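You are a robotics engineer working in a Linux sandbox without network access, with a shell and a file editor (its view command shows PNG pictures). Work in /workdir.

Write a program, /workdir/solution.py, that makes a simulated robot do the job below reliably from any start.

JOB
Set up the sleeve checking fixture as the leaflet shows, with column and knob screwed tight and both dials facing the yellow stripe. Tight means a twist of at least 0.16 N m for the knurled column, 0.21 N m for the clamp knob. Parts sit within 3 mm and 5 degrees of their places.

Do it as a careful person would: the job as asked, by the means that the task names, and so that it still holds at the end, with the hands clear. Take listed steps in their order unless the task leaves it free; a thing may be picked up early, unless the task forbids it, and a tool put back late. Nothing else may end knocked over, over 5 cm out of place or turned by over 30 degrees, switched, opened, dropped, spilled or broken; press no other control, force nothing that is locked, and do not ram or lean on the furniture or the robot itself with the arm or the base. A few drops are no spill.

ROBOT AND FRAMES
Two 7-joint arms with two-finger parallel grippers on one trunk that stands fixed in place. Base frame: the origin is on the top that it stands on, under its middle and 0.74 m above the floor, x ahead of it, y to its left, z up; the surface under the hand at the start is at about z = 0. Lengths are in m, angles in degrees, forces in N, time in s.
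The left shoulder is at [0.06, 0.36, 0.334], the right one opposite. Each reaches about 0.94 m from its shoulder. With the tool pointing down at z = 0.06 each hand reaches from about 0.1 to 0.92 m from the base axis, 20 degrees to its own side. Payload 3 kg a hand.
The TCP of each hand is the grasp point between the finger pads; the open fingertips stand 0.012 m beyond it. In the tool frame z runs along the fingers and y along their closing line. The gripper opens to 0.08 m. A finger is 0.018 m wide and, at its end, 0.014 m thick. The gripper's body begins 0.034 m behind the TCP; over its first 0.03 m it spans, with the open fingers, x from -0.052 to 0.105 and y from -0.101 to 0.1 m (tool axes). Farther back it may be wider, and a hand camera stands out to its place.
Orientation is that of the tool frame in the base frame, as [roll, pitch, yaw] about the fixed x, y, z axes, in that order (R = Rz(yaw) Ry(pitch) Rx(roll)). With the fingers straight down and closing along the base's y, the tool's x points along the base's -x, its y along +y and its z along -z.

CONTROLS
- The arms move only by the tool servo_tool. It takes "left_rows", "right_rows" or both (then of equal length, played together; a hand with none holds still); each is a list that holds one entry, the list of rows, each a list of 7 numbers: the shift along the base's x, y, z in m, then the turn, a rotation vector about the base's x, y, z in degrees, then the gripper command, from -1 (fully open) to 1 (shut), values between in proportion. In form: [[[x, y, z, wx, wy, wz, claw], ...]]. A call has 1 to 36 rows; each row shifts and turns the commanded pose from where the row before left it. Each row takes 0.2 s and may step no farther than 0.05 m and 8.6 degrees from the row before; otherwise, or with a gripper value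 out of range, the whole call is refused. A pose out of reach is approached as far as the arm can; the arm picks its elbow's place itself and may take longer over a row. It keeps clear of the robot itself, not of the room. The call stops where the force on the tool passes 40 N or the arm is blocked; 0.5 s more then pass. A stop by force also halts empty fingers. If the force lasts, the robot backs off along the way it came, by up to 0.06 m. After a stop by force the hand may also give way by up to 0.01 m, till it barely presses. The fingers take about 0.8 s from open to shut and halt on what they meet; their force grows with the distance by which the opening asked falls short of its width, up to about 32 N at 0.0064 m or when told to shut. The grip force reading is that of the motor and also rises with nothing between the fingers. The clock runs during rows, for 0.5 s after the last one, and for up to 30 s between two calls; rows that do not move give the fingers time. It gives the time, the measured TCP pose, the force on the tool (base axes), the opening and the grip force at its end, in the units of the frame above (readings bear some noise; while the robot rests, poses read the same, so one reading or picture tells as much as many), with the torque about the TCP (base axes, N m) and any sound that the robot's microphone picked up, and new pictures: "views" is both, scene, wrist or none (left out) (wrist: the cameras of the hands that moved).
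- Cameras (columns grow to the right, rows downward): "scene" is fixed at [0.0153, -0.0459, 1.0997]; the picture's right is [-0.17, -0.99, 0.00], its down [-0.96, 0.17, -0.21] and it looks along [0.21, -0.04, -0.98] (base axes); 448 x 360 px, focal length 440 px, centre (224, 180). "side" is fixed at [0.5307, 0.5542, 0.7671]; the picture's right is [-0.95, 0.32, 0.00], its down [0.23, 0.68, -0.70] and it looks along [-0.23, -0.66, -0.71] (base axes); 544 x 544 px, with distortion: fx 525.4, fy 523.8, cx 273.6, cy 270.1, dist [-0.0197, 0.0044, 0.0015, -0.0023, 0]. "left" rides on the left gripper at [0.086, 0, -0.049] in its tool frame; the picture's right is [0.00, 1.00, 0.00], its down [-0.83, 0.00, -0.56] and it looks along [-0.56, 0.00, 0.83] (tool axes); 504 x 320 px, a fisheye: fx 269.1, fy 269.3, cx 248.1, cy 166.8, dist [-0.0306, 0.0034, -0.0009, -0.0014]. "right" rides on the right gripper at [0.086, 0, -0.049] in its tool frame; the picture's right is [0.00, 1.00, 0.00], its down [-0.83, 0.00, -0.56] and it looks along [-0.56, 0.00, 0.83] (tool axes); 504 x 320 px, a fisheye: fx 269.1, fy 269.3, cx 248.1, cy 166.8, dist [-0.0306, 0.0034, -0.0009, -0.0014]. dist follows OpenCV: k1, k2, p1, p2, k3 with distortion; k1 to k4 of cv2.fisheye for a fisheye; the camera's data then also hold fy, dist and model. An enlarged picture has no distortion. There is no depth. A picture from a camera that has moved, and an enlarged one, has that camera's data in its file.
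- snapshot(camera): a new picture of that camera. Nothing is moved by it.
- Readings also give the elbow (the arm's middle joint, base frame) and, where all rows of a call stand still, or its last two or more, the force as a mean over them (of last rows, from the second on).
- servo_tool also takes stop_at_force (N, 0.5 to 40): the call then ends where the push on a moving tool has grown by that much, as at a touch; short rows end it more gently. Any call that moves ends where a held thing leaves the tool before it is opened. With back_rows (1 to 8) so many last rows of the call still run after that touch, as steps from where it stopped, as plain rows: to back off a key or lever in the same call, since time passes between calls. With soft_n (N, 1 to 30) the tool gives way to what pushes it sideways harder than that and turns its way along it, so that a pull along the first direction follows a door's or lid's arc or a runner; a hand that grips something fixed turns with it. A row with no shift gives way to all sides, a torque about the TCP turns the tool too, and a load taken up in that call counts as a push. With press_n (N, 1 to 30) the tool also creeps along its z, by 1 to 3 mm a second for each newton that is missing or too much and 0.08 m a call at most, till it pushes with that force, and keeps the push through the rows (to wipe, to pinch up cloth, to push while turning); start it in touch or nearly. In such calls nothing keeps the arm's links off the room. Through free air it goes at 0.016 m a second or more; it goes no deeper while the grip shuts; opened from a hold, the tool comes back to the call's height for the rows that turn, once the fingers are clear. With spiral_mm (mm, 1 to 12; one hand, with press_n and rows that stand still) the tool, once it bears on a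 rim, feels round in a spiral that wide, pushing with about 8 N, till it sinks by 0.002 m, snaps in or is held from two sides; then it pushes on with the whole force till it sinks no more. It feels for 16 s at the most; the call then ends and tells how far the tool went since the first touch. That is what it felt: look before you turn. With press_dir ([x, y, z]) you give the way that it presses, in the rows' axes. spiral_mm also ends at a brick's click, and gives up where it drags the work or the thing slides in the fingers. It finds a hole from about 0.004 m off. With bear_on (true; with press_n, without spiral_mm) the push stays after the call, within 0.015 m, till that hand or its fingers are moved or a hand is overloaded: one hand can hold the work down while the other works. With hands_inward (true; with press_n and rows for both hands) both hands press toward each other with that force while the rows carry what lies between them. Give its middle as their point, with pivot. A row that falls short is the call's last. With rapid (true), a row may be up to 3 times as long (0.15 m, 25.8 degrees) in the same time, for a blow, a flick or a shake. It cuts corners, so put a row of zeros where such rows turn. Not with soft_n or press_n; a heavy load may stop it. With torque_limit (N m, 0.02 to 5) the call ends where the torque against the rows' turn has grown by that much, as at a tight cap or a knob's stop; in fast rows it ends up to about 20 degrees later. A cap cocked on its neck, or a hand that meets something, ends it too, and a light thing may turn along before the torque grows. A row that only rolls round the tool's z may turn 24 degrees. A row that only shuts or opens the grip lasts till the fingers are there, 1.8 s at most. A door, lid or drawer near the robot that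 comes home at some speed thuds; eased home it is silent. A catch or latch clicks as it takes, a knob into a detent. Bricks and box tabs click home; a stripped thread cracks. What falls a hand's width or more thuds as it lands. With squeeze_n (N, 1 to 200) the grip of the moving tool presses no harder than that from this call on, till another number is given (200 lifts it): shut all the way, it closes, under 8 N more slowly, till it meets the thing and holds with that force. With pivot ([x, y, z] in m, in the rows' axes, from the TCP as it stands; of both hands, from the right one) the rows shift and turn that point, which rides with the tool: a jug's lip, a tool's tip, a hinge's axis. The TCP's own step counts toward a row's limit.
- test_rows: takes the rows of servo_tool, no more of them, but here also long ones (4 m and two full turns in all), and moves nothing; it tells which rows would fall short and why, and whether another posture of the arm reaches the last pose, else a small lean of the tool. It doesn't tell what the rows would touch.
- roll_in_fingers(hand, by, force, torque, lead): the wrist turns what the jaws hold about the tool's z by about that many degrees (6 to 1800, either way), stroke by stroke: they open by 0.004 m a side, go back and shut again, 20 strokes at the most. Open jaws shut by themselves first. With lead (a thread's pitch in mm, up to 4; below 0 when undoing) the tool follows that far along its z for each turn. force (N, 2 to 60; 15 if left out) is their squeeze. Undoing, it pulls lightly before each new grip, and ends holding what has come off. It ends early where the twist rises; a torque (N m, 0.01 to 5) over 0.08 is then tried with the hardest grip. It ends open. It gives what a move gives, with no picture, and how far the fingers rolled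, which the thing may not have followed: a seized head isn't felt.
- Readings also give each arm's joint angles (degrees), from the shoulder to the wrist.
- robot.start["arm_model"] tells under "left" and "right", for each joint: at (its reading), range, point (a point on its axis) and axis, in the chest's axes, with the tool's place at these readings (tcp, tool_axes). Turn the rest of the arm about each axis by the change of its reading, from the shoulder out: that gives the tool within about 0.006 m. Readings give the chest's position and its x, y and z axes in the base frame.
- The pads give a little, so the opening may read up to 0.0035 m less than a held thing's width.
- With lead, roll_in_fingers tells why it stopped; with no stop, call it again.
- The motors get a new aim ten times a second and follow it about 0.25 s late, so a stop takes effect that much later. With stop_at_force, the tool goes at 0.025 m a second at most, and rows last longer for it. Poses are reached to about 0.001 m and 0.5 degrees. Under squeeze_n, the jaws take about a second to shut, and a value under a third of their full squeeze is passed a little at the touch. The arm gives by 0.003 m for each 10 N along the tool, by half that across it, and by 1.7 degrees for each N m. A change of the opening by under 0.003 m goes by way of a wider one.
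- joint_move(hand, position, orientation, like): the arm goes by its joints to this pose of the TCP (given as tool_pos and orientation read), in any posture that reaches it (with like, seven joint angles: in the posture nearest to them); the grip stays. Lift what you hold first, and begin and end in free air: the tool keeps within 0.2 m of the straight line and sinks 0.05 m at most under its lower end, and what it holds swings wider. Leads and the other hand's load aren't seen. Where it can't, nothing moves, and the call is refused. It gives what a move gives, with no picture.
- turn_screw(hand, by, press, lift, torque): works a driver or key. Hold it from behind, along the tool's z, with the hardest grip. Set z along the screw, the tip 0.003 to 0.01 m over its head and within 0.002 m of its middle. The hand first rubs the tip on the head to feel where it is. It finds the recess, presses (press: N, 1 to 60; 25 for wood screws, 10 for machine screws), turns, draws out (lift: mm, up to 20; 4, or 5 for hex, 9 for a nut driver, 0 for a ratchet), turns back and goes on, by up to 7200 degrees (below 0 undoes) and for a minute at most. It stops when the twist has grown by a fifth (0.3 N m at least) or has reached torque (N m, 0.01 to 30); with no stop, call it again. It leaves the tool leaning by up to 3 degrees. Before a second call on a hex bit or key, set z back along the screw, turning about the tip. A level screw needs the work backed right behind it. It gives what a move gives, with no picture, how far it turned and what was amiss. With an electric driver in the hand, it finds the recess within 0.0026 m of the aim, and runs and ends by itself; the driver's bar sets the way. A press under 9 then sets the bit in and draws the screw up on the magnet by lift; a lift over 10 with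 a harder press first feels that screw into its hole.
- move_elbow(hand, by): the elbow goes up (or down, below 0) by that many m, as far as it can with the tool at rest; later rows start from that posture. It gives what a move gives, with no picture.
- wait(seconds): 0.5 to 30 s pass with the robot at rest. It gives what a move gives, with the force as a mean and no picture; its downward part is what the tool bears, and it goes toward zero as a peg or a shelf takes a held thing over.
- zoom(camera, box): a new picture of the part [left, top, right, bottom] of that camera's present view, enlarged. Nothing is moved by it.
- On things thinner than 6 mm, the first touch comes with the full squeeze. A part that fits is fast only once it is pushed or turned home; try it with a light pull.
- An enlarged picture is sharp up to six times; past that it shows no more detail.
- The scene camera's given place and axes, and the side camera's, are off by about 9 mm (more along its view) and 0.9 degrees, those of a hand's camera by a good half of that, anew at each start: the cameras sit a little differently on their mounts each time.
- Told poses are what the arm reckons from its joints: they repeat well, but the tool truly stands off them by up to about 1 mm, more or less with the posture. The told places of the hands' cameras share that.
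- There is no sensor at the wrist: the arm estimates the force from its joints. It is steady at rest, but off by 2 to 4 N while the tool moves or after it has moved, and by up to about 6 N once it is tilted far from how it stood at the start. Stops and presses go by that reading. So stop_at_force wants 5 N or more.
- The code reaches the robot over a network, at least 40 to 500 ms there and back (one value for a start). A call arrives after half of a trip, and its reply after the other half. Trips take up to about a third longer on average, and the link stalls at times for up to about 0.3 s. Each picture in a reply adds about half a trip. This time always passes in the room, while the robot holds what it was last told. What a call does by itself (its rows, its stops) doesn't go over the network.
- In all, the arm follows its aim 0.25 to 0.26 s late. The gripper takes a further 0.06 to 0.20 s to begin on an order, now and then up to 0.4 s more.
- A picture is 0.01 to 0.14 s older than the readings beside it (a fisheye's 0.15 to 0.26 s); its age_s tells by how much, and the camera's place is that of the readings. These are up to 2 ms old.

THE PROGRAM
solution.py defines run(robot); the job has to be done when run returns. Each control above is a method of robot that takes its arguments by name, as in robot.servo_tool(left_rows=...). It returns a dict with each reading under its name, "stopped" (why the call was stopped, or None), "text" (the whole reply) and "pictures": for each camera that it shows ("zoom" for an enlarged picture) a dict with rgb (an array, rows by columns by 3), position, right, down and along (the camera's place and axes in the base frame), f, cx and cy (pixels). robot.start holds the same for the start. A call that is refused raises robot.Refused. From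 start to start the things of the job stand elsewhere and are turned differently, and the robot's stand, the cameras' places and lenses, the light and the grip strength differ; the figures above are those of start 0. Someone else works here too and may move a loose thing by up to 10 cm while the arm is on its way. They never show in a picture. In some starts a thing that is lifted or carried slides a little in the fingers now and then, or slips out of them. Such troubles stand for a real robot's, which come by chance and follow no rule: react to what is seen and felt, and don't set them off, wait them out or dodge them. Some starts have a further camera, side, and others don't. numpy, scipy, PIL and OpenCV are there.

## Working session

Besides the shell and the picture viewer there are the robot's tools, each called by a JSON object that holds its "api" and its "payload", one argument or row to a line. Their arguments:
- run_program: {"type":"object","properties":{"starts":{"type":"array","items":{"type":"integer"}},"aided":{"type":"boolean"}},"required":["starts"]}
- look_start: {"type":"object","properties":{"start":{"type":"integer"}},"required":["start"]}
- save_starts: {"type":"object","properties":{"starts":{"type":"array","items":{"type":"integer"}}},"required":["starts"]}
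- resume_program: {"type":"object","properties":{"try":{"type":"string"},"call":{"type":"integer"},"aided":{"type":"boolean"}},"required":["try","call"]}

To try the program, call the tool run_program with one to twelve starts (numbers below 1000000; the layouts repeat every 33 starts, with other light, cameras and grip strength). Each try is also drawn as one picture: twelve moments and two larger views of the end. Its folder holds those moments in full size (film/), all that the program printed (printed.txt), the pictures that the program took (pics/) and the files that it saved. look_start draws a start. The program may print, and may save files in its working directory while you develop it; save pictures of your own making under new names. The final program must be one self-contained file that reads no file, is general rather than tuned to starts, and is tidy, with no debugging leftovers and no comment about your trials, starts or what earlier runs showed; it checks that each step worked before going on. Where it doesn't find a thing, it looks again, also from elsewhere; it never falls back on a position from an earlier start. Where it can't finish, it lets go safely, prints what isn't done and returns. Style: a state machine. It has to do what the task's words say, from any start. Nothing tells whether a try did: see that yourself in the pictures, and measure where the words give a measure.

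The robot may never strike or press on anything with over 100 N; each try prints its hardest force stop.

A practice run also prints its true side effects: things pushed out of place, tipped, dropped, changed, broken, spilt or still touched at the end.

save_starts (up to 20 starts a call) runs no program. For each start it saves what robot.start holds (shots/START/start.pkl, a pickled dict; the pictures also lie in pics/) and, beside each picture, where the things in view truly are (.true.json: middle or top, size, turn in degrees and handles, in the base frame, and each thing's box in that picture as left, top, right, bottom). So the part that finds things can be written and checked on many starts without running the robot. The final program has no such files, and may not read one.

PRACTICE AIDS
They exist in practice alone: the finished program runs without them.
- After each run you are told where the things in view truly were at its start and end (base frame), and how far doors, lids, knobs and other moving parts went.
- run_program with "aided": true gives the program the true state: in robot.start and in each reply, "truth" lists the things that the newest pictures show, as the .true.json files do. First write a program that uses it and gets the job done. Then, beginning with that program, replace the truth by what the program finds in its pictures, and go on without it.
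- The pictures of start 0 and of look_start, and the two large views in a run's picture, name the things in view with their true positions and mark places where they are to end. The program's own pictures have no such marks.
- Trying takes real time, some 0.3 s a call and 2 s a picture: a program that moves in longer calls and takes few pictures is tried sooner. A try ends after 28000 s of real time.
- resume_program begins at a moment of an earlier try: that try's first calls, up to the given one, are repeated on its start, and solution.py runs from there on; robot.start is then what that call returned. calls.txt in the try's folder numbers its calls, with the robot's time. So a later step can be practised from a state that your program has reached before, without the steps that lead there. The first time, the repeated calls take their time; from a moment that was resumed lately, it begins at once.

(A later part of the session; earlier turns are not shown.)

```bash
cd /workdir && cat lg.sh && ./lg.sh 052_start334 "bridge" 200 | head -150
```

```text
#!/bin/bash
# lg.sh run [from-pattern] : compact log
sed -n "/${2:-SURVEY}/,\$p" runs/$1/log.txt | grep -v "^CHOOSE\|^PLAN\|^CARRY\|^CHECK\|^INSERT\|^EXAMINE\|^RECOVER\|shift base\|      stop.*\(spiral\|roll_in\)" | sed -e 's/ real=.*//; s/truth err//; s/\[ */[/g; s/  */ /g' | cut -c1-${3:-170}
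 drop kinds {'bridge', 'dial', 'bush', 'washer'}
scores [0.76 0.73 0.77 0.77 0.77 0.75 0.83]
scores [0.78 0.73 0.76 0.79 0.74 0.69 0.79]
calibrated 14 [0.13 0.16 0.08 0.05 0.02 0.03 0.05 0.13 0.07 0.1 0.18 0.02 0.08 0.02] [-3.9, -5.9, 1.4, -0.3, 1.9, 2.1, 0.6, 0.4, -0.1, 2.5, 0.0, -9.2, -3.5, 3.6, -8.0, -0.6, -0.4, 0.2] [0.4 0.4 0.2 0.
scores [0.76 0.73 0.77 0.77 0.78 0.74 0.83]
scores [0.78 0.75 0.76 0.79 0.78 0.74 0.8 ]
calibrated 14 [0.13 0.16 0.08 0.05 0.01 0.05 0.04 0.14 0.07 0.1 0.19 0.02 0.07 0.02] [-4.1, -5.9, 1.4, -0.3, 2.6, 2.7, 0.6, 0.4, -0.1, 2.6, -0.2, -9.2, -4.2, 3.2, -8.0, -0.6, -0.4, 0.3] [0.4 0.4 0.2 0
scores [0.76 0.73 0.78 0.77 0.78 0.74 0.83]
scores [0.78 0.75 0.76 0.79 0.78 0.74 0.8 ]
calibrated 14 [0.13 0.16 0.08 0.05 0.01 0.05 0.04 0.14 0.07 0.1 0.19 0.02 0.07 0.02] [-4.2, -5.9, 1.4, -0.2, 2.8, 2.9, 0.6, 0.4, -0.1, 2.6, -0.3, -9.2, -4.4, 3.1, -8.0, -0.6, -0.4, 0.3] [0.4 0.4 0.2 0
 candidate spigot 0.78 [0.478 -0.123 0.018] | [0.9 0.2 1.1] tilt 0 yaw -147.0
 examine spigot 0.83 [0.478 -0.123 0.018] -> [0.4774 -0.1233 0.0176] tilt 0 [35, 36] [35, 36] False | [0.4 -0.3 0.6] tilt 0 yaw -147.0
 candidate column 0.78 [0.174 -0.584 0.044] | [0.9 -1. -0.6] tilt 0 yaw 65.0
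 examine column 0.73 [0.174 -0.584 0.044] -> [0.1734 -0.5838 0.0447] tilt 0 [37, 38] [37, 38] False | [0.4 -0.8 -0.3] tilt 0 yaw 65.0
 candidate bush 0.76 [0.214 -0.02 0.008] | [-0.7 -0.6 -2.1] tilt 0 yaw 169.0
 examine bush 0.77 [0.214 -0.02 0.008] -> [0.215 -0.0194 0.0106] tilt 1 [39, 40] [39, 40] False | [0. -0.4 0.6] tilt 0 yaw 169.0
 candidate button 0.76 [0.451 0.052 0.011] | [0.8 0.5 -1.1] tilt 0 yaw -84.0
 examine button 0.81 [0.451 0.052 0.011] -> [0.4511 0.0518 0.0128] tilt 0 [41, 42] [41, 42] False | [1.1 -0.2 0.8] tilt 0 yaw -84.0
 candidate button 0.73 [0.476 0.203 0.013] | [-0.1 -0.7 0.7] tilt 0 yaw 136.0
 examine button 0.82 [0.476 0.203 0.013] -> [0.4773 0.2036 0.0127] tilt 0 [43, 44] [43, 44] False | [1.3 -0.4 0.7] tilt 0 yaw 136.0
 candidate sleeve 0.72 [0.543 -0.44 0.012] | [0.4 0.5 -2.8] tilt 0 yaw -95.0
 examine sleeve 0.66 [0.543 -0.44 0.012] -> [0.5438 -0.4402 0.0149] tilt 0 [45, 46] [45, 46] False | [0.8 -0.2 -0.1] tilt 0 yaw -95.0
 candidate bush 0.71 [0.491 0.253 0.008] | [-0.7 -0.3 -2. ] tilt 0 yaw -86.0
 examine bush 0.77 [0.491 0.253 0.008] -> [0.4932 0.2528 0.0105] tilt 1 [47, 48] [47, 48] False | [1.2 -0.2 0.5] tilt 0 yaw -86.0
 candidate button 0.69 [0.118 0.255 0.011] | [-0.6 1.2 -1. ] tilt 0 yaw 59.0
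 examine button 0.74 [0.118 0.255 0.011] -> [0.1195 0.2552 0.0122] tilt 1 [49, 50] [49, 50] False | [0.5 1.2 0.2] tilt 0 yaw 59.0
 candidate bridge 0.69 [0.185 -0.207 0.01 ] | [-0.1 -0.3 0.3] tilt 3 yaw -61.0
 examine bridge 0.82 [0.185 -0.207 0.01 ] -> [0.1847 -0.2076 0.0097] tilt 2 [51, 52] [51, 52] False | [-0.3 -0.6 -0.3] tilt 3 yaw -61.0
 candidate washer 0.68 [0.316 -0.257 0.01 ] | [1. -0. -0.5] tilt 0 yaw 54.0
 examine washer 0.66 [0.316 -0.257 0.01 ] -> [0.3151 -0.2574 0.0098] tilt 180 [53, 54] [53, 54] False | [0.1 -0.4 -0.2] tilt 0 yaw 54.0
 candidate knob 0.6 [0.423 -0.311 0.018] | [0.8 0.4 -0.4] tilt 0 yaw -71.0
 examine knob 0.75 [0.423 -0.311 0.018] -> [0.4223 -0.311 0.0183] tilt 0 [55, 56] [55, 56] False | [0.3 0. 0.3] tilt 0 yaw -71.0
 candidate dial 0.55 [0.376 -0.406 0.017] | [0.7 -1.4 -0.4] tilt 90 yaw -161.0
 examine dial 0.58 [0.376 -0.406 0.017] -> [0.3756 -0.4062 0.0161] tilt 91 [57, 58] [57, 58] False | [0.6 -1.2 -0.9] tilt 90 yaw -161.0
 candidate dial 0.53 [0.273 -0.495 0.016] | [1.4 -0.7 -1.2] tilt 90 yaw 7.0
 examine dial 0.58 [0.273 -0.495 0.016] -> [0.2723 -0.4947 0.0163] tilt 91 [59, 60] [59, 60] False | [0.3 -0.7 -0.7] tilt 90 yaw 7.0
 candidate pillar 0.47 [0.061 0.272 0.047] | [-263.8 89.2 -2.6] tilt 0 yaw -98.0
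 examine pillar 0.14 [0.061 0.272 0.047] -> [0.0623 0.276 0.043 ] tilt 4 [61, 62] [61, 62] False | [-262.7 93. -7. ] tilt 0 yaw -98.0
 candidate pillar 0.46 [0.069 -0.273 0.049] | [-255.7 -456. -1.4] tilt 0 yaw -98.0
 examine pillar 0.15 [0.069 -0.273 0.049] -> [0.0789 -0.2702 0.0561] tilt 5 [63, 64] [63, 64] False | [-246.1 -453.2 6.1] tilt 0 yaw -98.0
 candidate pillar 0.46 [0.062 0.273 0.045] | [-263. 89.6 -5.1] tilt 0 yaw -98.0
 candidate pillar 0.44 [0.324 0.183 0.048] | [-0.5 0.1 -2. ] tilt 0 yaw -98.0
 examine pillar 0.7 [0.324 0.183 0.048] -> [0.3252 0.1825 0.0504] tilt 0 [65, 66] [65, 66] False | [0.2 -0.5 0.4] tilt 0 yaw -98.0
large [('base', [0.3401, -0.1301, 0.0]), ('parts board', [0.3283, -0.4148, -0.0]), ('pin block', [0.3125, 0.134, 0.0]), ('leaflet', [0.6143, -0.1294, 0.0])]
 examine button 0.8 [0.451 0.052 0.012] -> [0.451 0.0519 0.0128] tilt 0 [67, 68] [67, 68] False | [1. -0.1 0.8] tilt 0 yaw -84.0
TAKE button t=453
 plan left tilt 0 cost 2.0 open 8.0 to_seat True pad [0. 0. 27.5] leave [0.3121 -0.1301 0.0365]
 shift button [-0.1 0. 0.1] 0.72 69
 closed 12.7 [-0.5 0.4 0.8]
 hold button [0.4 -0.2 -0.8] [0.1 -0.2 0. ] 0.67 70 12.7 tilt 0.3 | [0.6 0.1 0.7] tilt 1 yaw 51.0
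 hold button [-0. 0.1 -0.1] [0.1 -0.1 -0. ] 0.58 71 12.7 tilt 0.2 | [0.9 -0.3 0.8] tilt 0 yaw 51.0
 down 1.3 drop -0.0 [0.4 -0.2] [0.2 -2.1 7.7]
 beside 0.1 0.1
 seated button [0.1 0.2 0.3] 0.2 0.66 [0.74] [72] | [0.2 -0.1 1.3] tilt 0 yaw 51.0
 examine button 0.79 [0.477 0.204 0.012] -> [0.4766 0.2039 0.0125] tilt 0 [73, 74] [73, 74] False | [0.6 -0.1 0.5] tilt 0 yaw 136.0
TAKE button t=519
 plan left tilt 0 cost 1.3 open 8.0 to_seat True pad [0. 0. 27.5] leave [0.3541 -0.1058 0.0365]
 shift button [0. -0.4 0.4] 0.76 75
 closed 12.7 [-1.1 0.2 0.8]
 hold button [0.3 0. -0.8] [0.1 -0.1 -0. ] 0.62 76 12.7 tilt 0.1 | [0.6 0.2 0.8] tilt 0 yaw -148.0
 hold button [0. 0. -0.] [0.1 -0.1 -0. ] 0.63 77 12.7 tilt 0.3 | [1. 0.2 0.5] tilt 0 yaw -148.0
 down 1.0 drop 0.0 [0.5 -0.3] [-0.7 1.4 0.5]
 beside 0.8 0.3
 seated button [-0. -0. 0.4] 0.3 0.7 [0.74] [78] | [0.9 -0. 1. ] tilt 0 yaw -148.0
 examine button 0.8 [0.119 0.255 0.012] -> [0.1193 0.255 0.0121] tilt 0 [79, 80] [79, 80] False | [0.3 1. 0.1] tilt 0 yaw 59.0
TAKE button t=583
 plan left tilt 54 cost 14.0 open 8.0 to_seat True pad [-21.5 0. 20.7] leave [0.3577 -0.1564 0.0385]
 shift button [-0.6 -0.9 0.1] 0.81 81
 closed 12.7 [1.5 0.8 1. ]
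 hold button [0.8 0. -0.7] [-0. -1. -0.] 0.64 82 12.4 tilt 1.0 | [0.2 -0.1 2.3] tilt 0 yaw 89.0
 hold button [-0.7 0. -0.1] [-0. -2.5 -0.1] 0.67 83 12.4 tilt 2.4 | [1.1 -1. 1.6] tilt 1 yaw 89.0
 down 2.0 drop 1.5 [1.2 -0.7] [2.3 0.8 3.6]
 beside 1.3 0.4
 seated button [-0.1 -0.1 0.8] 0.3 0.71 [0.74] [84] | [1.1 -1.2 2. ] tilt 0 yaw 89.0
 examine spigot 0.84 [0.478 -0.123 0.017] -> [0.4774 -0.1233 0.0177] tilt 0 [85, 86] [85, 86] False | [0.4 -0.3 0.7] tilt 0 yaw -147.0
TAKE spigot t=653
 plan left tilt 0 cost 2.5 open 8.0 to_seat True pad [0. 0. 38.] leave [0.3401 -0.1301 0.047 ]
 shift spigot [0.3 0.1 0.5] 0.8 87
 closed 36.0 [-0.8 -0.1 1. ]
 hold spigot [-0.1 -0. -0.3] [-0.1 0.1 0. ] 0.76 88 36.0 tilt 0.2 | [-0.4 -0.2 0.1] tilt 0 yaw -12.0
 hold spigot [0.2 -0. -0.2] [-0. 0.1 0. ] 0.73 89 36.0 tilt 0.3 | [-0.1 0.4 0.8] tilt 0 yaw -12.0
 down 0.4 drop -0.0 [0.2 0.1] [-1.5 2.7 5.8]
 beside 0.1 0.2
 seated spigot [0.1 -0.2 0. ] 0.2 0.73 [0.97] [90] | [0.1 -0.1 0.4] tilt 0 yaw -12.0
 examine column 0.71 [0.173 -0.584 0.045] -> [0.1735 -0.5838 0.0446] tilt 0 [91, 92] [91, 92] False | [0.5 -0.8 -0.4] tilt 0 yaw 65.0
TAKE column t=718
 plan right tilt 20 cost 9.4 open 8.0 to_seat False pad [-17.8 0. 55.4] leave [0.5419 -0.6011 0.0581]
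 shift column [0.1 0.1 -0. ] 0.65 93
 closed 25.1 [1.5 2. 2.3]
 hold column [0.3 0.1 0.1] [0.2 -0.5 0.2] 0.63 94 25.1 tilt 0.6 | [0.4 -0.2 0. ] tilt 0 yaw 95.0
SET_DOWN column t=746
 examine column 0.7 [0.54 -0.6 0.045] -> [0.5398 -0.6001 0.0445] tilt 0 [95, 96] [95, 96] False | [0.8 -1.1 -0.5] tilt 0 yaw 95.0
TAKE column t=770
 plan right tilt 0 cost 1.1 open 8.0 to_seat True pad [0. 0. 60.] leave [0.34 -0.0541 0.082 ]
 shift column [-0.5 0. 0.2] 0.59 97
 closed 25.4 [0.4 1.2 0.7]
 hold column [-2. -0. -0.3] [0.1 0.2 0. ] 0.59 98 25.4 tilt 0.2 | [-0.6 0.6 -0.9] tilt 0 yaw 124.0
 hold column [-0.5 0.1 0.3] [-0.1 0.3 0. ] 0.62 99 25.4 tilt 0.2 | [-1.2 0.4 -0.8] tilt 1 yaw 124.0
 down 5.7 drop 0.0 [-0.6 0.5] [-2.9 2.1 -1.4]
 beside 1.0 0.2
SCREW column t=805
 roll 2.8 0.5 None 720.0
 seated column [0.2 0. 3.1] 1.0 0.64 [0.91] [100] | [-0.5 0.6 2.2] tilt 0 yaw 121.0
 roll 0.4 0.1 None 720.0
 seated column [0.2 -0. 0.5] 0.8 0.58 [0.92] [101] | [0. -0.1 2.7] tilt 0 yaw 132.0
 roll 0.5 0.2 the twist at the wrist rose to the torque asked for 58.0
 seated column [0.2 0. 0.5] 0.9 0.63 [0.93] [102] | [0. -0.1 -0. ] tilt 0 yaw 131.0
 tighten 0.51 [0.36, 0.55, 0.42, 0.32, 0.28, 0.3, 0.26, 0.24, 0.11, 0.18, 0.27, 0.44, 0.6, 0.62] [-0.01, 0.01, 0.01, -0.01, -0.07, -0.05, -0.01, 0.07]
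 seated column [0.2 0.3 0.2] 0.6 0.61 [1.] [103] | [0. -0.1 -0. ] tilt 0 yaw 124.0
 examine pillar 0.66 [0.325 0.183 0.05 ] -> [0.3254 0.1827 0.0507] tilt 0 [104, 105] [104, 105] False | [0.4 -0.3 0.7] tilt 0 yaw -98.0
TAKE pillar t=983
 plan right tilt 0 cost 8.4 open 8.0 to_seat True pad [0. 0. 65.] leave [0.3402 -0.2061 0.074 ]
 shift pillar [-0.3 -0.2 0.1] 0.57 106
 closed 19.5 [-1.1 2.6 1. ]
 exc right joint_move it found no way there; nothing moved
 hold pillar [-0.2 0.1 0.2] [0.1 -0.2 0. ] 0.62 107 19.5 tilt 0.5 | [0.5 -0.5 1.2] tilt 0 yaw -53.0
 hold pillar [0.1 -0. -0.2] [-0. -0.1 0. ] 0.58 108 19.5 tilt 0.3 | [0.2 -0. 1. ] tilt 0 yaw -52.0
 down 0.6 drop 0.0 [-0.3 -0.3] [3. -0.3 4.9]
 beside 0.4 0.4
 seated pillar [0.1 -0. 0.3] 0.2 0.61 [0.92] [109] | [0.2 -0.5 0.6] tilt 0 yaw -52.0
 examine sleeve 0.66 [0.544 -0.44 0.015] -> [0.5436 -0.4401 0.0151] tilt 0 [110, 111] [110, 111] False | [0.6 -0.1 0.1] tilt 0 yaw -95.0
TAKE sleeve t=1065
 plan right tilt 0 cost 1.0 open 8.0 to_seat True pad [0. 0. 18.] leave [0.3401 -0.1301 0.051 ]
 shift sleeve [0.1 -0.1 0.1] 0.65 112
 closed 55.8 [0.8 1.8 2. ]
 exc right servo_tool the sleeve slipped out of the fingers
 !! TAKE the sleeve slipped out of the fingers
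FIND_FALLEN sleeve t=1086
 candidate sleeve 0.67 [0.547 -0.446 0.013] | [1.1 0.2 -2.5] tilt 0 yaw -99.0
 examine sleeve 0.66 [0.547 -0.446 0.013] -> [0.5463 -0.4468 0.0149] tilt 0 [114, 115] [114, 115] False | [0.3 -0.8 -0.1] tilt 0 yaw -99.0
 examine sleeve 0.67 [0.546 -0.447 0.015] -> [0.5468 -0.4471 0.0147] tilt 0 [116, 117] [116, 117] False | [0.8 -1.1 -0.3] tilt 0 yaw -99.0
TAKE sleeve t=1109
 plan right tilt 0 cost 1.0 open 8.0 to_seat True pad [0. 0. 18.] leave [0.3401 -0.1301 0.051 ]
 shift sleeve [-0.3 0.3 0.1] 0.65 118
 closed 55.5 [-2.7 0.5 1.5]
 hold sleeve [-0.2 -0.1 -0. ] [0. -0.3 0. ] 0.54 119 55.5 tilt 0.3 | [0.5 0.2 -0. ] tilt 0 yaw -24.0
 hold sleeve [0. 0.2 0. ] [0.1 -0. 0. ] 0.58 120 55.5 tilt 0.3 | [0.2 0.3 0.1] tilt 1 yaw -24.0
 shift spigot [0.3 0.3 0.1] 0.6 120
 down 0.3 drop 0.0 [0.1 -0.4] [0.4 0.3 -2.2]
 beside 0.4 0.2
 seated sleeve [0. -0.1 -0.4] 0.2 0.6 [1.] [121] | [0.5 -0.2 0.3] tilt 0 yaw -24.0
 examine bridge 0.82 [0.185 -0.208 0.01 ] -> [0.1846 -0.2076 0.0096] tilt 2 [122, 123] [122, 123] False | [-0.4 -0.6 -0.4] tilt 3 yaw -61.0
TAKE bridge t=1167
 plan left tilt 0 cost 5.5 open 8.0 to_seat True pad [36. -0. 12.5] leave [0.3401 -0.1661 0.0925]
 shift bridge [0.3 0.5 0.3] 0.81 124
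 closed 27.9 [-0.7 0.9 0.3]
 hold bridge [0.4 -0.2 -0.5] [0. -0.3 -0.1] 0.78 125 27.9 tilt 2.3 | [0.2 -0.1 0.2] tilt 3 yaw -61.0
 DROP bridge [0.297 -0.169 0.169]
 exc left servo_tool the bridge slipped out of the fingers
 !! CARRY the bridge slipped out of the fingers
```

```bash
cd /workdir && cat src/k_job.py
```

```text
# ---------------------------------------------------------------- close checks

def seen_shift(picture, thing, blockers, least=FAINT_FIT):
    """How far off its believed place one picture shows a thing, or None if it isn't there."""
    offsets = [np.zeros(3), *(1.5 * MM * heading(degrees) for degrees in range(0, 360, 60))]
    fit = CloseFit(thing.shape, [shifted(thing.pose, offset) for offset in offsets], [picture], blockers,
                   (0.5, 0.5, 0.02, 1, 1, 1.5) if thing.shape.loose else FIXED, samples=400)
    fit.guesses[:] = thing.pose
    fit.refine(2.5, 1.2, 0.5).keep(1, 3.5 * MM)
    shift = fit.middles(fit.as_seen(0))[0] - thing.middle
    log('    shift', thing.kind, (shift * 1e3).round(1), round(fit.score[0], 2), picture.n)  #dev
    return shift if fit.score[0] > least else None


def seen_hold(hand, picture, blockers):
    """The held part's pose in the tool's frame as the picture shows it, or None.

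    It may have slid along the pads, and a dial held by its rim may have spun. That it has pivoted between the pads,
    by a little or a lot, is believed only if that suits the picture better.
    """
    tool, believed, best = hand.tool, hand.tool @ hand.hold, (FAINT_FIT, None)
    spins, spread, frame = [0], (3, 3, 0.3, 1, 1.5), axes(tool[:3, 1], tool[:3, 0])
    if hand.held.kind == "dial" and abs(hand.hold[1, 0]) < 0.7:
        spins, spread, frame = (-12, -6, 0, 6, 12), (3, 3, 1.5, 8, 1.5), axes(tool[:3, 1], believed[:3, 0])
    near, far = list(itertools.product((-4, 0, 4), (-3, 0, 3, 7))), list(itertools.product((-10, 0, 10), repeat=2))
    for slides, pivots, handicap in ((near, [0], 0.0), (near, (-24, -12, -5, 0, 5, 12, 24), 0.04),
                                     (far, range(0, 360, 15), 0.2)):
        if slides is far and best[0] > FAIR_FIT:
            break
        guesses = [tool @ pose((x * MM, 0, z * MM), turn(Y, degrees)) @ hand.hold @ about_dial(X, spin)
                   for (x, z), degrees, spin in itertools.product(slides, pivots, spins)]
        fit = CloseFit(hand.held.shape, guesses, [picture], blockers, (*spread, 15 if handicap else 1.5), frame, 80)
        fit.refine(2.5, 1.2).keep(8)
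        fit.guesses[:], fit.samples = fit.poses if slides is far else believed, 400
        fit.refine(0.8, 0.4).keep(1)
        best = max(best, (fit.score[0] - handicap, inverse(tool) @ fit.as_seen(0)[0]), key=lambda option: option[0])
    hold = hand.hold if best[1] is None else best[1]  #dev
    log('    hold', hand.held.kind, ((apply(hold, hand.held.shape.middle) - apply(hand.hold, hand.held.shape.middle)) * 1e3).round(1), np.degrees(rotation_vector(hold[:3, :3] @ hand.hold[:3, :3].T)).round(1), round(best[0], 2), picture.n, round(hand.opening * 1e3, 1), 'tilt', round(angle((tool @ hold)[:3, 2], Z), 1), TRUTH(Thing(hand.held.kind, tool @ hold)))  #dev
    return best[1]


def seen_in_seat(seat, thing, pictures, blockers):
    """The part's pose as the pictures show it in or over its seat, or None."""
    homes, yaw_spread = [seat.pose], 1
    if seat.kind == "dial":
        homes, yaw_spread = pose(seat.pose[:3, 3], upright(thing.pose)[:3, :3]) @ SPINS[::2], 15
    guesses = [raised(home, height * MM) for home in homes for height in (0, 2, 4, 6, 8, 11)]
    fit = CloseFit(thing.shape, guesses, pictures, blockers, (0.7, 0.7, 6, 2, 2, yaw_spread), samples=300)
    fit.refine(2, 1, 0.5).keep(1)
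    log('    seated', seat.kind, ((fit.middles(fit.poses)[0] - apply(seat.pose, thing.shape.middle)) * 1e3).round(1), round(angle(fit.poses[0][:3, 2], Z), 1), round(fit.score[0], 2), fit.edge_scores()[1].round(2), [p.n for p in pictures], TRUTH(thing))  #dev
    return fit.poses[0] if fit.score[0] > FAINT_FIT else None


def is_home(seat, T):
    middle = SHAPES[seat.kind].middle
    return distance(apply(T, middle), apply(seat.pose, middle)) < 2.2 * MM and lean(T) < 4


def steady(picture, cell, base):
    """Corrects a picture's place so that it shows the base just where it stands."""
    shift = seen_shift(picture, base, cell.solids(but=[base]))
    if shift is not None:
        picture.correction, picture.doubt = picture.correction - shift, 0.3 * MM


# ---------------------------------------------------------------- the job

THREAD_PITCH = 1.5
TRIES_PER_SEAT = 14
MOST_SETBACKS = 40


class State(Enum):
    SURVEY = auto()
    CHOOSE = auto()
    SEARCH = auto()
    FIND_FALLEN = auto()
    EXAMINE = auto()
    PLAN = auto()
    DRAG = auto()
    TAKE = auto()
    CARRY = auto()
    SET_DOWN = auto()
    INSERT = auto()
    SCREW = auto()
    CHECK = auto()
    FACE_DIALS = auto()
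    REVIEW = auto()
    RECOVER = auto()
    GIVE_UP = auto()
    DONE = auto()


class Job:
    """The state machine. Each state is a method that returns the next state."""

    def __init__(self, robot):
        self.robot, self.cell = robot, Cell(robot)
        self.base = self.seat = self.thing = self.move = self.fallen = None
        self.to_seat = False
        self.last_seen = {}
        self.setbacks = 0
        self.trouble = "too many tries failed"

    def run(self):
        state = State.SURVEY
        while state is not State.DONE:
            log(state.name, self.thing and self.thing.kind, CLOCK(self))  #dev
            try:
                state = getattr(self, state.name.lower())()
            except (Setback, self.robot.Refused) as setback:
                self.trouble, self.setbacks = str(setback), self.setbacks + 1
                log('   !!', state.name, str(setback)[:150])  #dev
                if isinstance(setback, Slip):
                    self.cell.forget(setback.thing)
                    self.fallen = setback.thing.kind
                    self.last_seen[self.fallen] = setback.place
                state = State.DONE if state is State.GIVE_UP else State.RECOVER

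    # ---- helpers

    def plan_seating(self, *ignoring):
        """A move of the part straight to its seat, as if these other parts were out of the way; or None."""
        cell, thing, seat = self.cell, self.thing, self.seat
        target = Site(thing.shape, seat.pose @ SPINS[::12 if seat.kind == "bridge" else 1],
                      cell.solids(but=[thing, *ignoring]) + cell.bounds(), depth=seat.depth * MM, drop=seat.drop * MM)
        families = GRIPS[thing.kind]
        if seat.twist:
            families = [[grip for grip in families[0] if abs(grip.tool[0, 3]) < 0.1 * MM]]
        elif seat.kind == "bridge":
            families = [family for family in families if abs(family[0].tilt) <= 20]
        return plan_move(cell, thing, taking_site(cell, thing, ignoring), target, families, ignoring)

    def neighbours(self, *places):
        """The other loose parts near these places, the nearest first."""
        gaps = {other: min(distance(other.middle, place) for place in places) - other.shape.radius
                for other in self.cell.loose_parts() if other is not self.thing}
        return sorted((other for other in gaps if gaps[other] < 0.14), key=gaps.get)

    def turn_to(self, in_the_way):
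        """Goes on with one of these parts instead, unless all have been turned to too often."""
        other = min(in_the_way, key=lambda each: each.shifts, default=None)
        if other is None or other.shifts > 2:
            return False
        other.shifts += 1
        self.thing = other
        return True

    def go_above(self, hand, path):
        """Travels to the free end of a path of tool poses, in a posture from which the arm can follow it.

        The path's other end is shunned from now on, unless the work there is done.
        """
        q, cost = stances(hand, [tool.reshape(1, 4, 4) for tool in path], self.cell.obstacles(hand, but=[self.thing]))
        hand.shunned.append(path[0].reshape(4, 4))
        if not np.isfinite(cost[0]):
            raise Setback(f"the {hand.name} arm does not reach there")
        self.cell.travel(hand, q[0])

    def withdraw(self, hand):
        hand.slide(hovering(hand.tool, hand.carried_balls(), 0.045), stride=0.02)

    def lift(self, hand):
        """Lifts the held part, gently at first, and a little away from a stand that it touches."""
        sidesteps = 5 * MM * np.array([0 * X, *map(heading, range(0, 360, 45))])
        skin = apply(hand.tool @ hand.hold, hand.held.shape.skin)
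        room = clearance(self.cell.fixed[1:], skin + sidesteps[:, None], 0, 5 * MM)
        hand.slide(shifted(hand.tool, sidesteps[room.argmax()] + 0.02 * Z), stride=0.005)
        self.withdraw(hand)

    def let_go(self, hand):
        thing, hand.held = hand.held, None
        thing.pose = hand.tool @ hand.hold
        hand.set_opening(hand.held_width + 6 * MM)
        self.withdraw(hand)

    def close_on(self, thing, move, path, squeeze=200):
        """Goes down the path and shuts the fingers on the part; False if that fails."""
        hand = move.hand
        self.go_above(hand, path)
        hand.set_opening(move.opening)
        hand.creep(backed_off(move.taking))
        picture = self.cell.picture(hand, thing.middle, thing.shape.radius + 0.015)
        shift = seen_shift(picture, thing, self.cell.solids(but=[thing]), max(FAINT_FIT, 0.55 * thing.score))
        if shift is not None:
            taking = shifted(move.taking, shift * [1, 1, 0])
            hand.slide(backed_off(taking, 0.8 * STAND_OFF))
            hand.slide(taking, stop_at_force=10)
            if hand.at(taking):
                hand.set_opening(0.0, squeeze_n=squeeze)
                log('    closed', round(hand.opening * 1e3, 1), np.round(hand.reading('wrist_force'), 1))  #dev
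                if hand.pinches(move.grip.width) and hand.opening < move.grip.width + (2 if self.to_seat else 6) * MM:
                    hand.shunned.pop()
                    return True
                hand.set_opening(move.opening)
            log('    missed', ((inverse(taking) @ hand.tool)[:3, 3] * 1e3).round(1))  #dev
            hand.slide(backed_off(taking), stride=0.015)
        self.withdraw(hand)
        return False

    def look_at_hold(self, hand):
        """Takes a picture of the held part and what is under it, and notes how it sits in the fingers."""
        shape = hand.held.shape
        picture = self.cell.picture(hand, apply(hand.tool @ hand.hold, shape.middle) - 0.012 * Z, shape.radius + 0.03)
        hold = seen_hold(hand, picture, self.cell.solids())
        if hold is not None:
            hand.hold = hold
        return picture

    def aim_anew(self):
        """Suits the end of the move to how the part now sits in the fingers."""
        self.move.leaving = plan_leaving(self.cell, self.move.hand, self.move.target)
        if self.move.leaving is None:
            raise Setback(f"the {self.thing.kind} has shifted too far in the fingers")

    def confirm(self, seat, thing, least_views=1):
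        """Looks at a seat from up to three sides, and notes whether the part is home in it."""
        middle, pictures = apply(seat.pose, thing.shape.middle), []
        for view in range(1, 4):
            picture = self.cell.look(middle, max(0.07, thing.shape.radius + 0.02), 0.27, (42, 54, 66), pictures, thing)
            if picture:
                steady(picture, self.cell, self.base)
                pictures.append(picture)
            if pictures and view >= least_views:
                seen = seen_in_seat(seat, thing, pictures, self.cell.solids(but=[thing]))
                if seen is not None and is_home(seat, seen):
                    self.fill(seat, thing, seen)
                    return True
        seat.filled_by, thing.fitted = None, False
        return False

    @staticmethod
    def fill(seat, thing, seen):
        thing.pose = pose(seat.pose[:3, 3], upright(seen)[:3, :3]) if seat.kind == "dial" else seat.pose
        seat.filled_by, thing.fitted = thing, True

    def on_thread(self):
        return bool(self.seat.twist and np.isfinite(self.seat.height_of(self.thing)))

    # ---- states

    def survey(self):
        self.cell.rise()
        self.base = survey(self.cell, self.setbacks)
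        return State.CHOOSE

    def choose(self):
        """Takes up the first seat that is still empty, and a part for it."""
        self.seat = next((seat for seat in self.cell.seats if seat.filled_by is None), None)
        if self.seat is None:
            return State.FACE_DIALS
        self.seat.tries += 1
        if self.seat.tries > TRIES_PER_SEAT:
            self.trouble = f"the {self.seat.kind} could not be put in its place"
            return State.GIVE_UP
        parts = [thing for thing in self.cell.loose_parts() if thing.kind == self.seat.kind]
        if all(thing.doubtful for thing in parts) and (not parts or self.seat.tries % 5 == 1):
            return State.SEARCH
        self.thing = min(parts, key=lambda thing: (thing.doubtful, distance(thing.middle, self.seat.pose[:3, 3])
                                                   + 0.3 * thing.mishaps))
        return State.EXAMINE

    def search(self):
        search(self.cell, self.seat.kind, self.last_seen.get(self.seat.kind))
        if any(thing.kind == self.seat.kind for thing in self.cell.loose_parts()):
            return State.CHOOSE
        self.trouble = f"no {self.seat.kind} was found"
        return State.GIVE_UP

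    def find_fallen(self):
        """Looks for a part that has slipped out before anything else is done, as it may lie in the way."""
        kind, self.fallen = self.fallen, None
        search(self.cell, kind, self.last_seen[kind], 1)
        return State.CHOOSE

    def examine(self):
        thing, seat, place = self.thing, self.seat, self.thing.middle
        if not examine(self.cell, thing):
            self.last_seen[thing.kind] = place
            look_for(self.cell, thing.kind, place * [1, 1, 0])
            return State.CHOOSE
        if not seat.twist and np.isfinite(seat.height_of(thing)) and is_home(seat, thing.pose):
            self.fill(seat, thing, thing.pose)
            return State.CHOOSE
        return State.PLAN

    def plan(self):
        """Plans a move to the seat; failing that, one that clears the way or gives a better grip."""
        cell, thing, seat = self.cell, self.thing, self.seat
        loose = cell.loose_parts()
        in_the_way = in_contact(thing, thing.pose, loose, (0.008, 0.02, 0.04), -2.5 * MM)
        if not in_the_way and thing.kind == seat.kind:
            in_the_way = in_contact(thing, seat.pose, loose, (0.0, 0.02, 0.04), 1 * MM)
            self.move, self.to_seat = None if in_the_way else self.plan_seating(), True
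            if self.move:
                return State.TAKE
            near = self.neighbours(thing.middle, seat.pose[:3, 3])
            if not in_the_way and near and self.plan_seating(*near):
                in_the_way = [other for other in near if self.plan_seating(other)] or near
        if self.turn_to(in_the_way):
            return State.EXAMINE
        self.move, self.to_seat = None if self.on_thread() else plan_setting_down(cell, thing), False
        if self.move:
            return State.TAKE
        thing.mishaps += 1
        for hand in cell.hands:
            hand.shunned.clear()
        self.move = None if self.on_thread() or thing.mishaps % 2 == 0 else plan_dragging(cell, thing)
        if self.move:
            return State.DRAG
        if self.turn_to(self.neighbours(thing.middle)):
            return State.EXAMINE
        raise Setback(f"there is no way to grip the {thing.kind}")

    def drag(self):
        """Draws a part that can't be gripped out into the open, with the shut fingertips on its top."""
        move, hand = self.move, self.move.hand
        way = (move.leaving - move.taking)[:3, 3]
        log('    drag', hand.name, 'tilt', round(angle(move.taking[:3, 2], -Z)), round(move.cost, 1), move.taking[:3, 3].round(4), way.round(3))  #dev
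        path = dragging_path(move.taking, move.leaving)
        self.go_above(hand, path)
        hand.set_opening(0.0)
        hand.creep(path[2])
        hand.creep(raised(move.taking, 6 * MM), leeway=8 * MM)
        if hand.slide(raised(hand.tool, move.taking[2, 3] - hand.tool[2, 3] - 4 * MM), stride=0.002, stop_at_force=6):
            log('    pressed', ((hand.tool - move.taking)[:3, 3] * 1e3).round(1), hand.reading('wrist_force'))  #dev
            hand.play([np.zeros(6)] * 3 + [np.r_[way / 12, 0, 0, 0]] * 12, press_n=6, press_dir=[0, 0, -1])
            log('    dragged', ((hand.tool - move.taking)[:3, 3] * 1e3).round(1), hand.reading('wrist_force'))  #dev
            self.thing.pose = shifted(self.thing.pose, 0.8 * way)
        self.withdraw(hand)
        return State.EXAMINE

    def take(self):
        move, thing, hand = self.move, self.thing, self.move.hand
        log('    plan', hand.name, 'tilt', move.grip.tilt, 'cost', round(move.cost, 1), 'open', round((move.opening - move.grip.width) * 500, 1), 'to_seat', self.to_seat, 'pad', (inverse(move.grip.tool)[:3, 3] * 1e3).round(1), 'leave', move.leaving[:3, 3].round(4))  #dev
        if not self.close_on(thing, move, taking_site(self.cell, thing).path(move.taking, move.grip)):
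            thing.mishaps += 1
            return State.CHOOSE
        hand.hold, hand.held_width = inverse(move.grip.tool), max(move.grip.width, hand.opening)
        if self.on_thread():
            return State.SCREW
        hand.held = thing
        self.lift(hand)
        if thing.kind == "bridge":
            self.look_at_hold(hand)
            self.aim_anew()
        return State.CARRY

    def carry(self):
        """Brings the part over its target, and makes sure that it can be left there as it now sits."""
        move, hand = self.move, self.move.hand
        for _ in range(2):
            grip = Grip(inverse(hand.hold), hand.held_width, 0.0, 0.0)
            self.go_above(hand, move.target.path(move.leaving, grip))
            hand.shunned.pop()
            self.look_at_hold(hand)
            self.aim_anew()
            if np.linalg.norm(rotation_vector(move.leaving[:3, :3] @ hand.tool[:3, :3].T)) < 0.2:
                break
        return State.INSERT if self.to_seat else State.SET_DOWN

    def set_down(self):
        hand, leaving = self.move.hand, self.move.leaving
        hand.shunned.append(leaving)
        hand.slide(pose(np.r_[leaving[:2, 3], hand.tool[2, 3]], leaving[:3, :3]))
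        touched = hand.slide(raised(leaving, 0.015), stop_at_force=14)
        if not hand.at(raised(leaving, 0.015), 30 * MM if touched else 4 * MM, 4):
            raise Setback(f"the {hand.name} hand was held up")
        if not touched:
            hand.slide(raised(leaving, -2.5 * MM), stride=0.002, stop_at_force=6)
        hand.shunned.pop()
        self.let_go(hand)
        return State.CHOOSE

    def line_up(self):
        """Brings the part just over its seat and looks at both; the tool's pose that then puts it home."""
        seat, hand, leaving = self.seat, self.move.hand, self.move.leaving
        seated = pose(seat.pose[:3, 3], (leaving @ hand.hold)[:3, :3])
        receiver = min(self.cell.of_kind(seat.receiver), key=lambda thing: distance(thing.middle, seated[:3, 3]))
        hand.slide(pose(np.r_[leaving[:2, 3], hand.tool[2, 3]], leaving[:3, :3]))
        hand.creep(raised(seated @ inverse(hand.hold), (seat.depth + 6) * MM))
        shift = seen_shift(self.look_at_hold(hand), receiver,
                           self.cell.solids(but=[receiver]) + hand.held.shape.placed(hand.tool @ hand.hold))
        return shifted(seated, 0 * Z if shift is None else shift * [1, 1, 0]) @ inverse(hand.hold)

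    def lower(self, aim, drop):
        """Lowers the part and, where it stands on a rim, feels for the way in; True once it is in."""
        seat, hand = self.seat, self.move.hand
        depth = seat.depth * MM
        hand.slide(raised(aim, depth + 4 * MM), stride=0.003, twist=2)
        hand.slide(raised(aim, drop if drop > MM else -1.5 * MM), stride=0.003, stop_at_force=9)
        heights = [np.inf, (hand.tool @ hand.hold)[2, 3] - seat.pose[2, 3]]
        log('    down', round(heights[-1] * 1e3, 1), 'drop', round(drop * 1e3, 1), ((hand.tool - aim)[:2, 3] * 1e3).round(1), np.round(hand.reading('wrist_force'), 1))  #dev
        inside = depth - 1.5 * MM if seat.twist else max(drop + 2.5 * MM, depth / 2)
        while inside < heights[-1] < heights[-2] - 3 * MM:
            hand.play([np.zeros(6)], press_n=10, spiral_mm=4 if heights[-1] > depth - 8 * MM else 2.5,
                      press_dir=[0, 0, -1])
            log('    spiral', round(((hand.tool @ hand.hold)[2, 3] - seat.pose[2, 3]) * 1e3, 1), ((hand.tool - aim)[:2, 3] * 1e3).round(1))  #dev
            self.look_at_hold(hand)
            heights.append((hand.tool @ hand.hold)[2, 3] - seat.pose[2, 3])
        held = hand.tool @ hand.hold
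        beside = distance(apply(held, (depth - heights[-1]) * Z)[:2], seat.pose[:2, 3])
        log('    beside', round(beside * 1e3, 1), round(lean(held), 1))  #dev
        return -5 * MM < heights[-1] < inside + MM and lean(held) < 12 and beside < 8 * MM

    def insert(self):
        """Puts the part in its seat; where that fails, it is lifted for another go, and later gripped anew."""
        seat, move, hand = self.seat, self.move, self.move.hand
        drop = (move.leaving @ hand.hold)[2, 3] - seat.pose[2, 3]
        hand.shunned.append(move.leaving)
        aim = self.line_up()
        if hand.at(aim, seat.depth * MM + 0.02, 10) and self.lower(aim, drop):
            hand.shunned.pop()
            if seat.twist:
                return State.SCREW
            self.let_go(hand)
            return State.CHECK
        move.failures += 1
        if move.failures > 2:
            raise Setback(f"the {seat.kind} does not go in")
        self.lift(hand)
        return State.CARRY

    def screw(self):
        """Turns the part down two turns at a time, following it by sight, until it is home and bears the twist."""
        hand, seat, thing, grip = self.move.hand, self.seat, self.thing, self.move.grip
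        thing.pose, hand.held = hand.tool @ hand.hold, None
        height, tight = thing.pose[2, 3] - seat.pose[2, 3], False
        for _ in range(8):
            last_turns = height < 1.5 * THREAD_PITCH * MM
            hand.call("roll_in_fingers", hand=hand.name, by=720, force=15, torque=1.4 * seat.twist,
                      lead=THREAD_PITCH * (0.3 if last_turns else 1))
            reply = dict(hand.readings)  #dev
            hand.set_opening(grip.width + 12 * MM)
            log('    roll', round(((hand.tool @ hand.hold)[2, 3] - seat.pose[2, 3]) * 1e3, 1), round(angle(hand.tool[:3, 2], -Z), 1), reply['stopped'], reply['fingers rolled'])  #dev
            picture = self.cell.picture(hand, thing.middle, thing.shape.radius + 0.03)
            seen = seen_in_seat(seat, thing, [picture], self.cell.solids(but=[thing]))
            height = max(0.0, height - 2 * THREAD_PITCH * MM if seen is None else seen[2, 3] - seat.pose[2, 3])
            thing.pose = raised(seat.pose, height)
            hand.slide(pose(thing.pose[:3, 3], upright(hand.tool @ inverse(grip.tool))[:3, :3]) @ grip.tool,
                       stride=0.003, twist=2)
            tight = last_turns and height < 2 * MM and hand.tighten() > 1.1 * seat.twist
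            if tight:
                break
        self.withdraw(hand)
        if not tight:
            raise Setback(f"the {seat.kind} did not tighten")
        return State.CHECK

    def check(self):
        self.confirm(self.seat, self.thing)
        return State.CHOOSE

    def face_dials(self):
        """Turns each dial in its bush until it is seen to face the stripe."""
        for seat in (seat for seat in self.cell.seats if seat.kind == "dial"):
            self.thing = dial = seat.filled_by
            if not self.confirm(seat, dial, 2):
                return State.CHOOSE
            log('    facing', round(angle(dial.pose[:3, 0], seat.pose[:3, 0]), 1))  #dev
            if angle(dial.pose[:3, 0], seat.pose[:3, 0]) > 2.5:
                seat.tries += 1
                if seat.tries > TRIES_PER_SEAT:
                    return State.GIVE_UP
                self.turn_dial(dial)
                return State.FACE_DIALS
        return State.REVIEW

    def turn_dial(self, dial):
        option = plan_turning(self.cell, dial, self.base.pose[:3, :3])
        if option is None:
            raise Setback("there is no way to turn the dial")
        move, path, degrees = option
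        hand = move.hand
        log('    turn', hand.name, round(degrees), round(move.cost, 1))  #dev
        if self.close_on(dial, move, path, squeeze=12):
            count = int(abs(degrees) / 6) + 1
            for done in range(0, count, 36):
                hand.play([np.r_[0, 0, 0, 0, 0, degrees / count]] * min(36, count - done))
            dial.pose = pose(dial.pose[:3, 3], upright(hand.tool @ inverse(move.grip.tool))[:3, :3])
            hand.set_opening(move.grip.width + 6 * MM)
            self.withdraw(hand)

    def review(self):
        """Makes sure that what the bridge doesn't lock in is still home, and takes the hands away."""
        for seat in self.cell.seats:
            if seat.kind in ("sleeve", "bridge", "knob") and not self.confirm(seat, seat.filled_by):
                return State.CHOOSE
        self.cell.rise()
        print("The fixture is set up.")
        return State.DONE

    def recover(self):
        """Gets the hands clear, and puts down what one of them still holds."""
        if self.setbacks > MOST_SETBACKS or (self.base is None and self.setbacks > 2):
            return State.GIVE_UP
        for hand in self.cell.hands:
            if hand.held is None and hand.asked_opening < hand.opening - 3 * MM:
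                hand.set_opening(hand.opening + 8 * MM)
            if not self.cell.is_parked(hand):
                self.withdraw(hand)
            if hand.held:
                self.look_at_hold(hand)
                self.thing, self.to_seat = hand.held, False
                self.thing.pose = hand.tool @ hand.hold
                for site in resting_sites(self.cell, self.thing, [hand], (hand.tool, hand.hold)):
                    self.move.target, self.move.leaving = site, plan_leaving(self.cell, hand, site)
                    if self.move.leaving is not None:
                        return State.CARRY
                return State.GIVE_UP
        if self.fallen:
            return State.FIND_FALLEN
        return State.CHOOSE if self.base else State.SURVEY

    def give_up(self):
        undone = [seat.kind for seat in self.cell.seats if seat.filled_by is None]
        print(f"Not done: {', '.join(undone) or ('facing the dials' if self.base else 'anything')} ({self.trouble}).")
        for hand in self.cell.hands:
            if hand.held:
                hand.slide(raised(hand.tool, -hand.tool[2, 3]), stop_at_force=8)
                self.let_go(hand)
        self.cell.rise()
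        return State.DONE


def run(robot):
    Job(robot).run()
```

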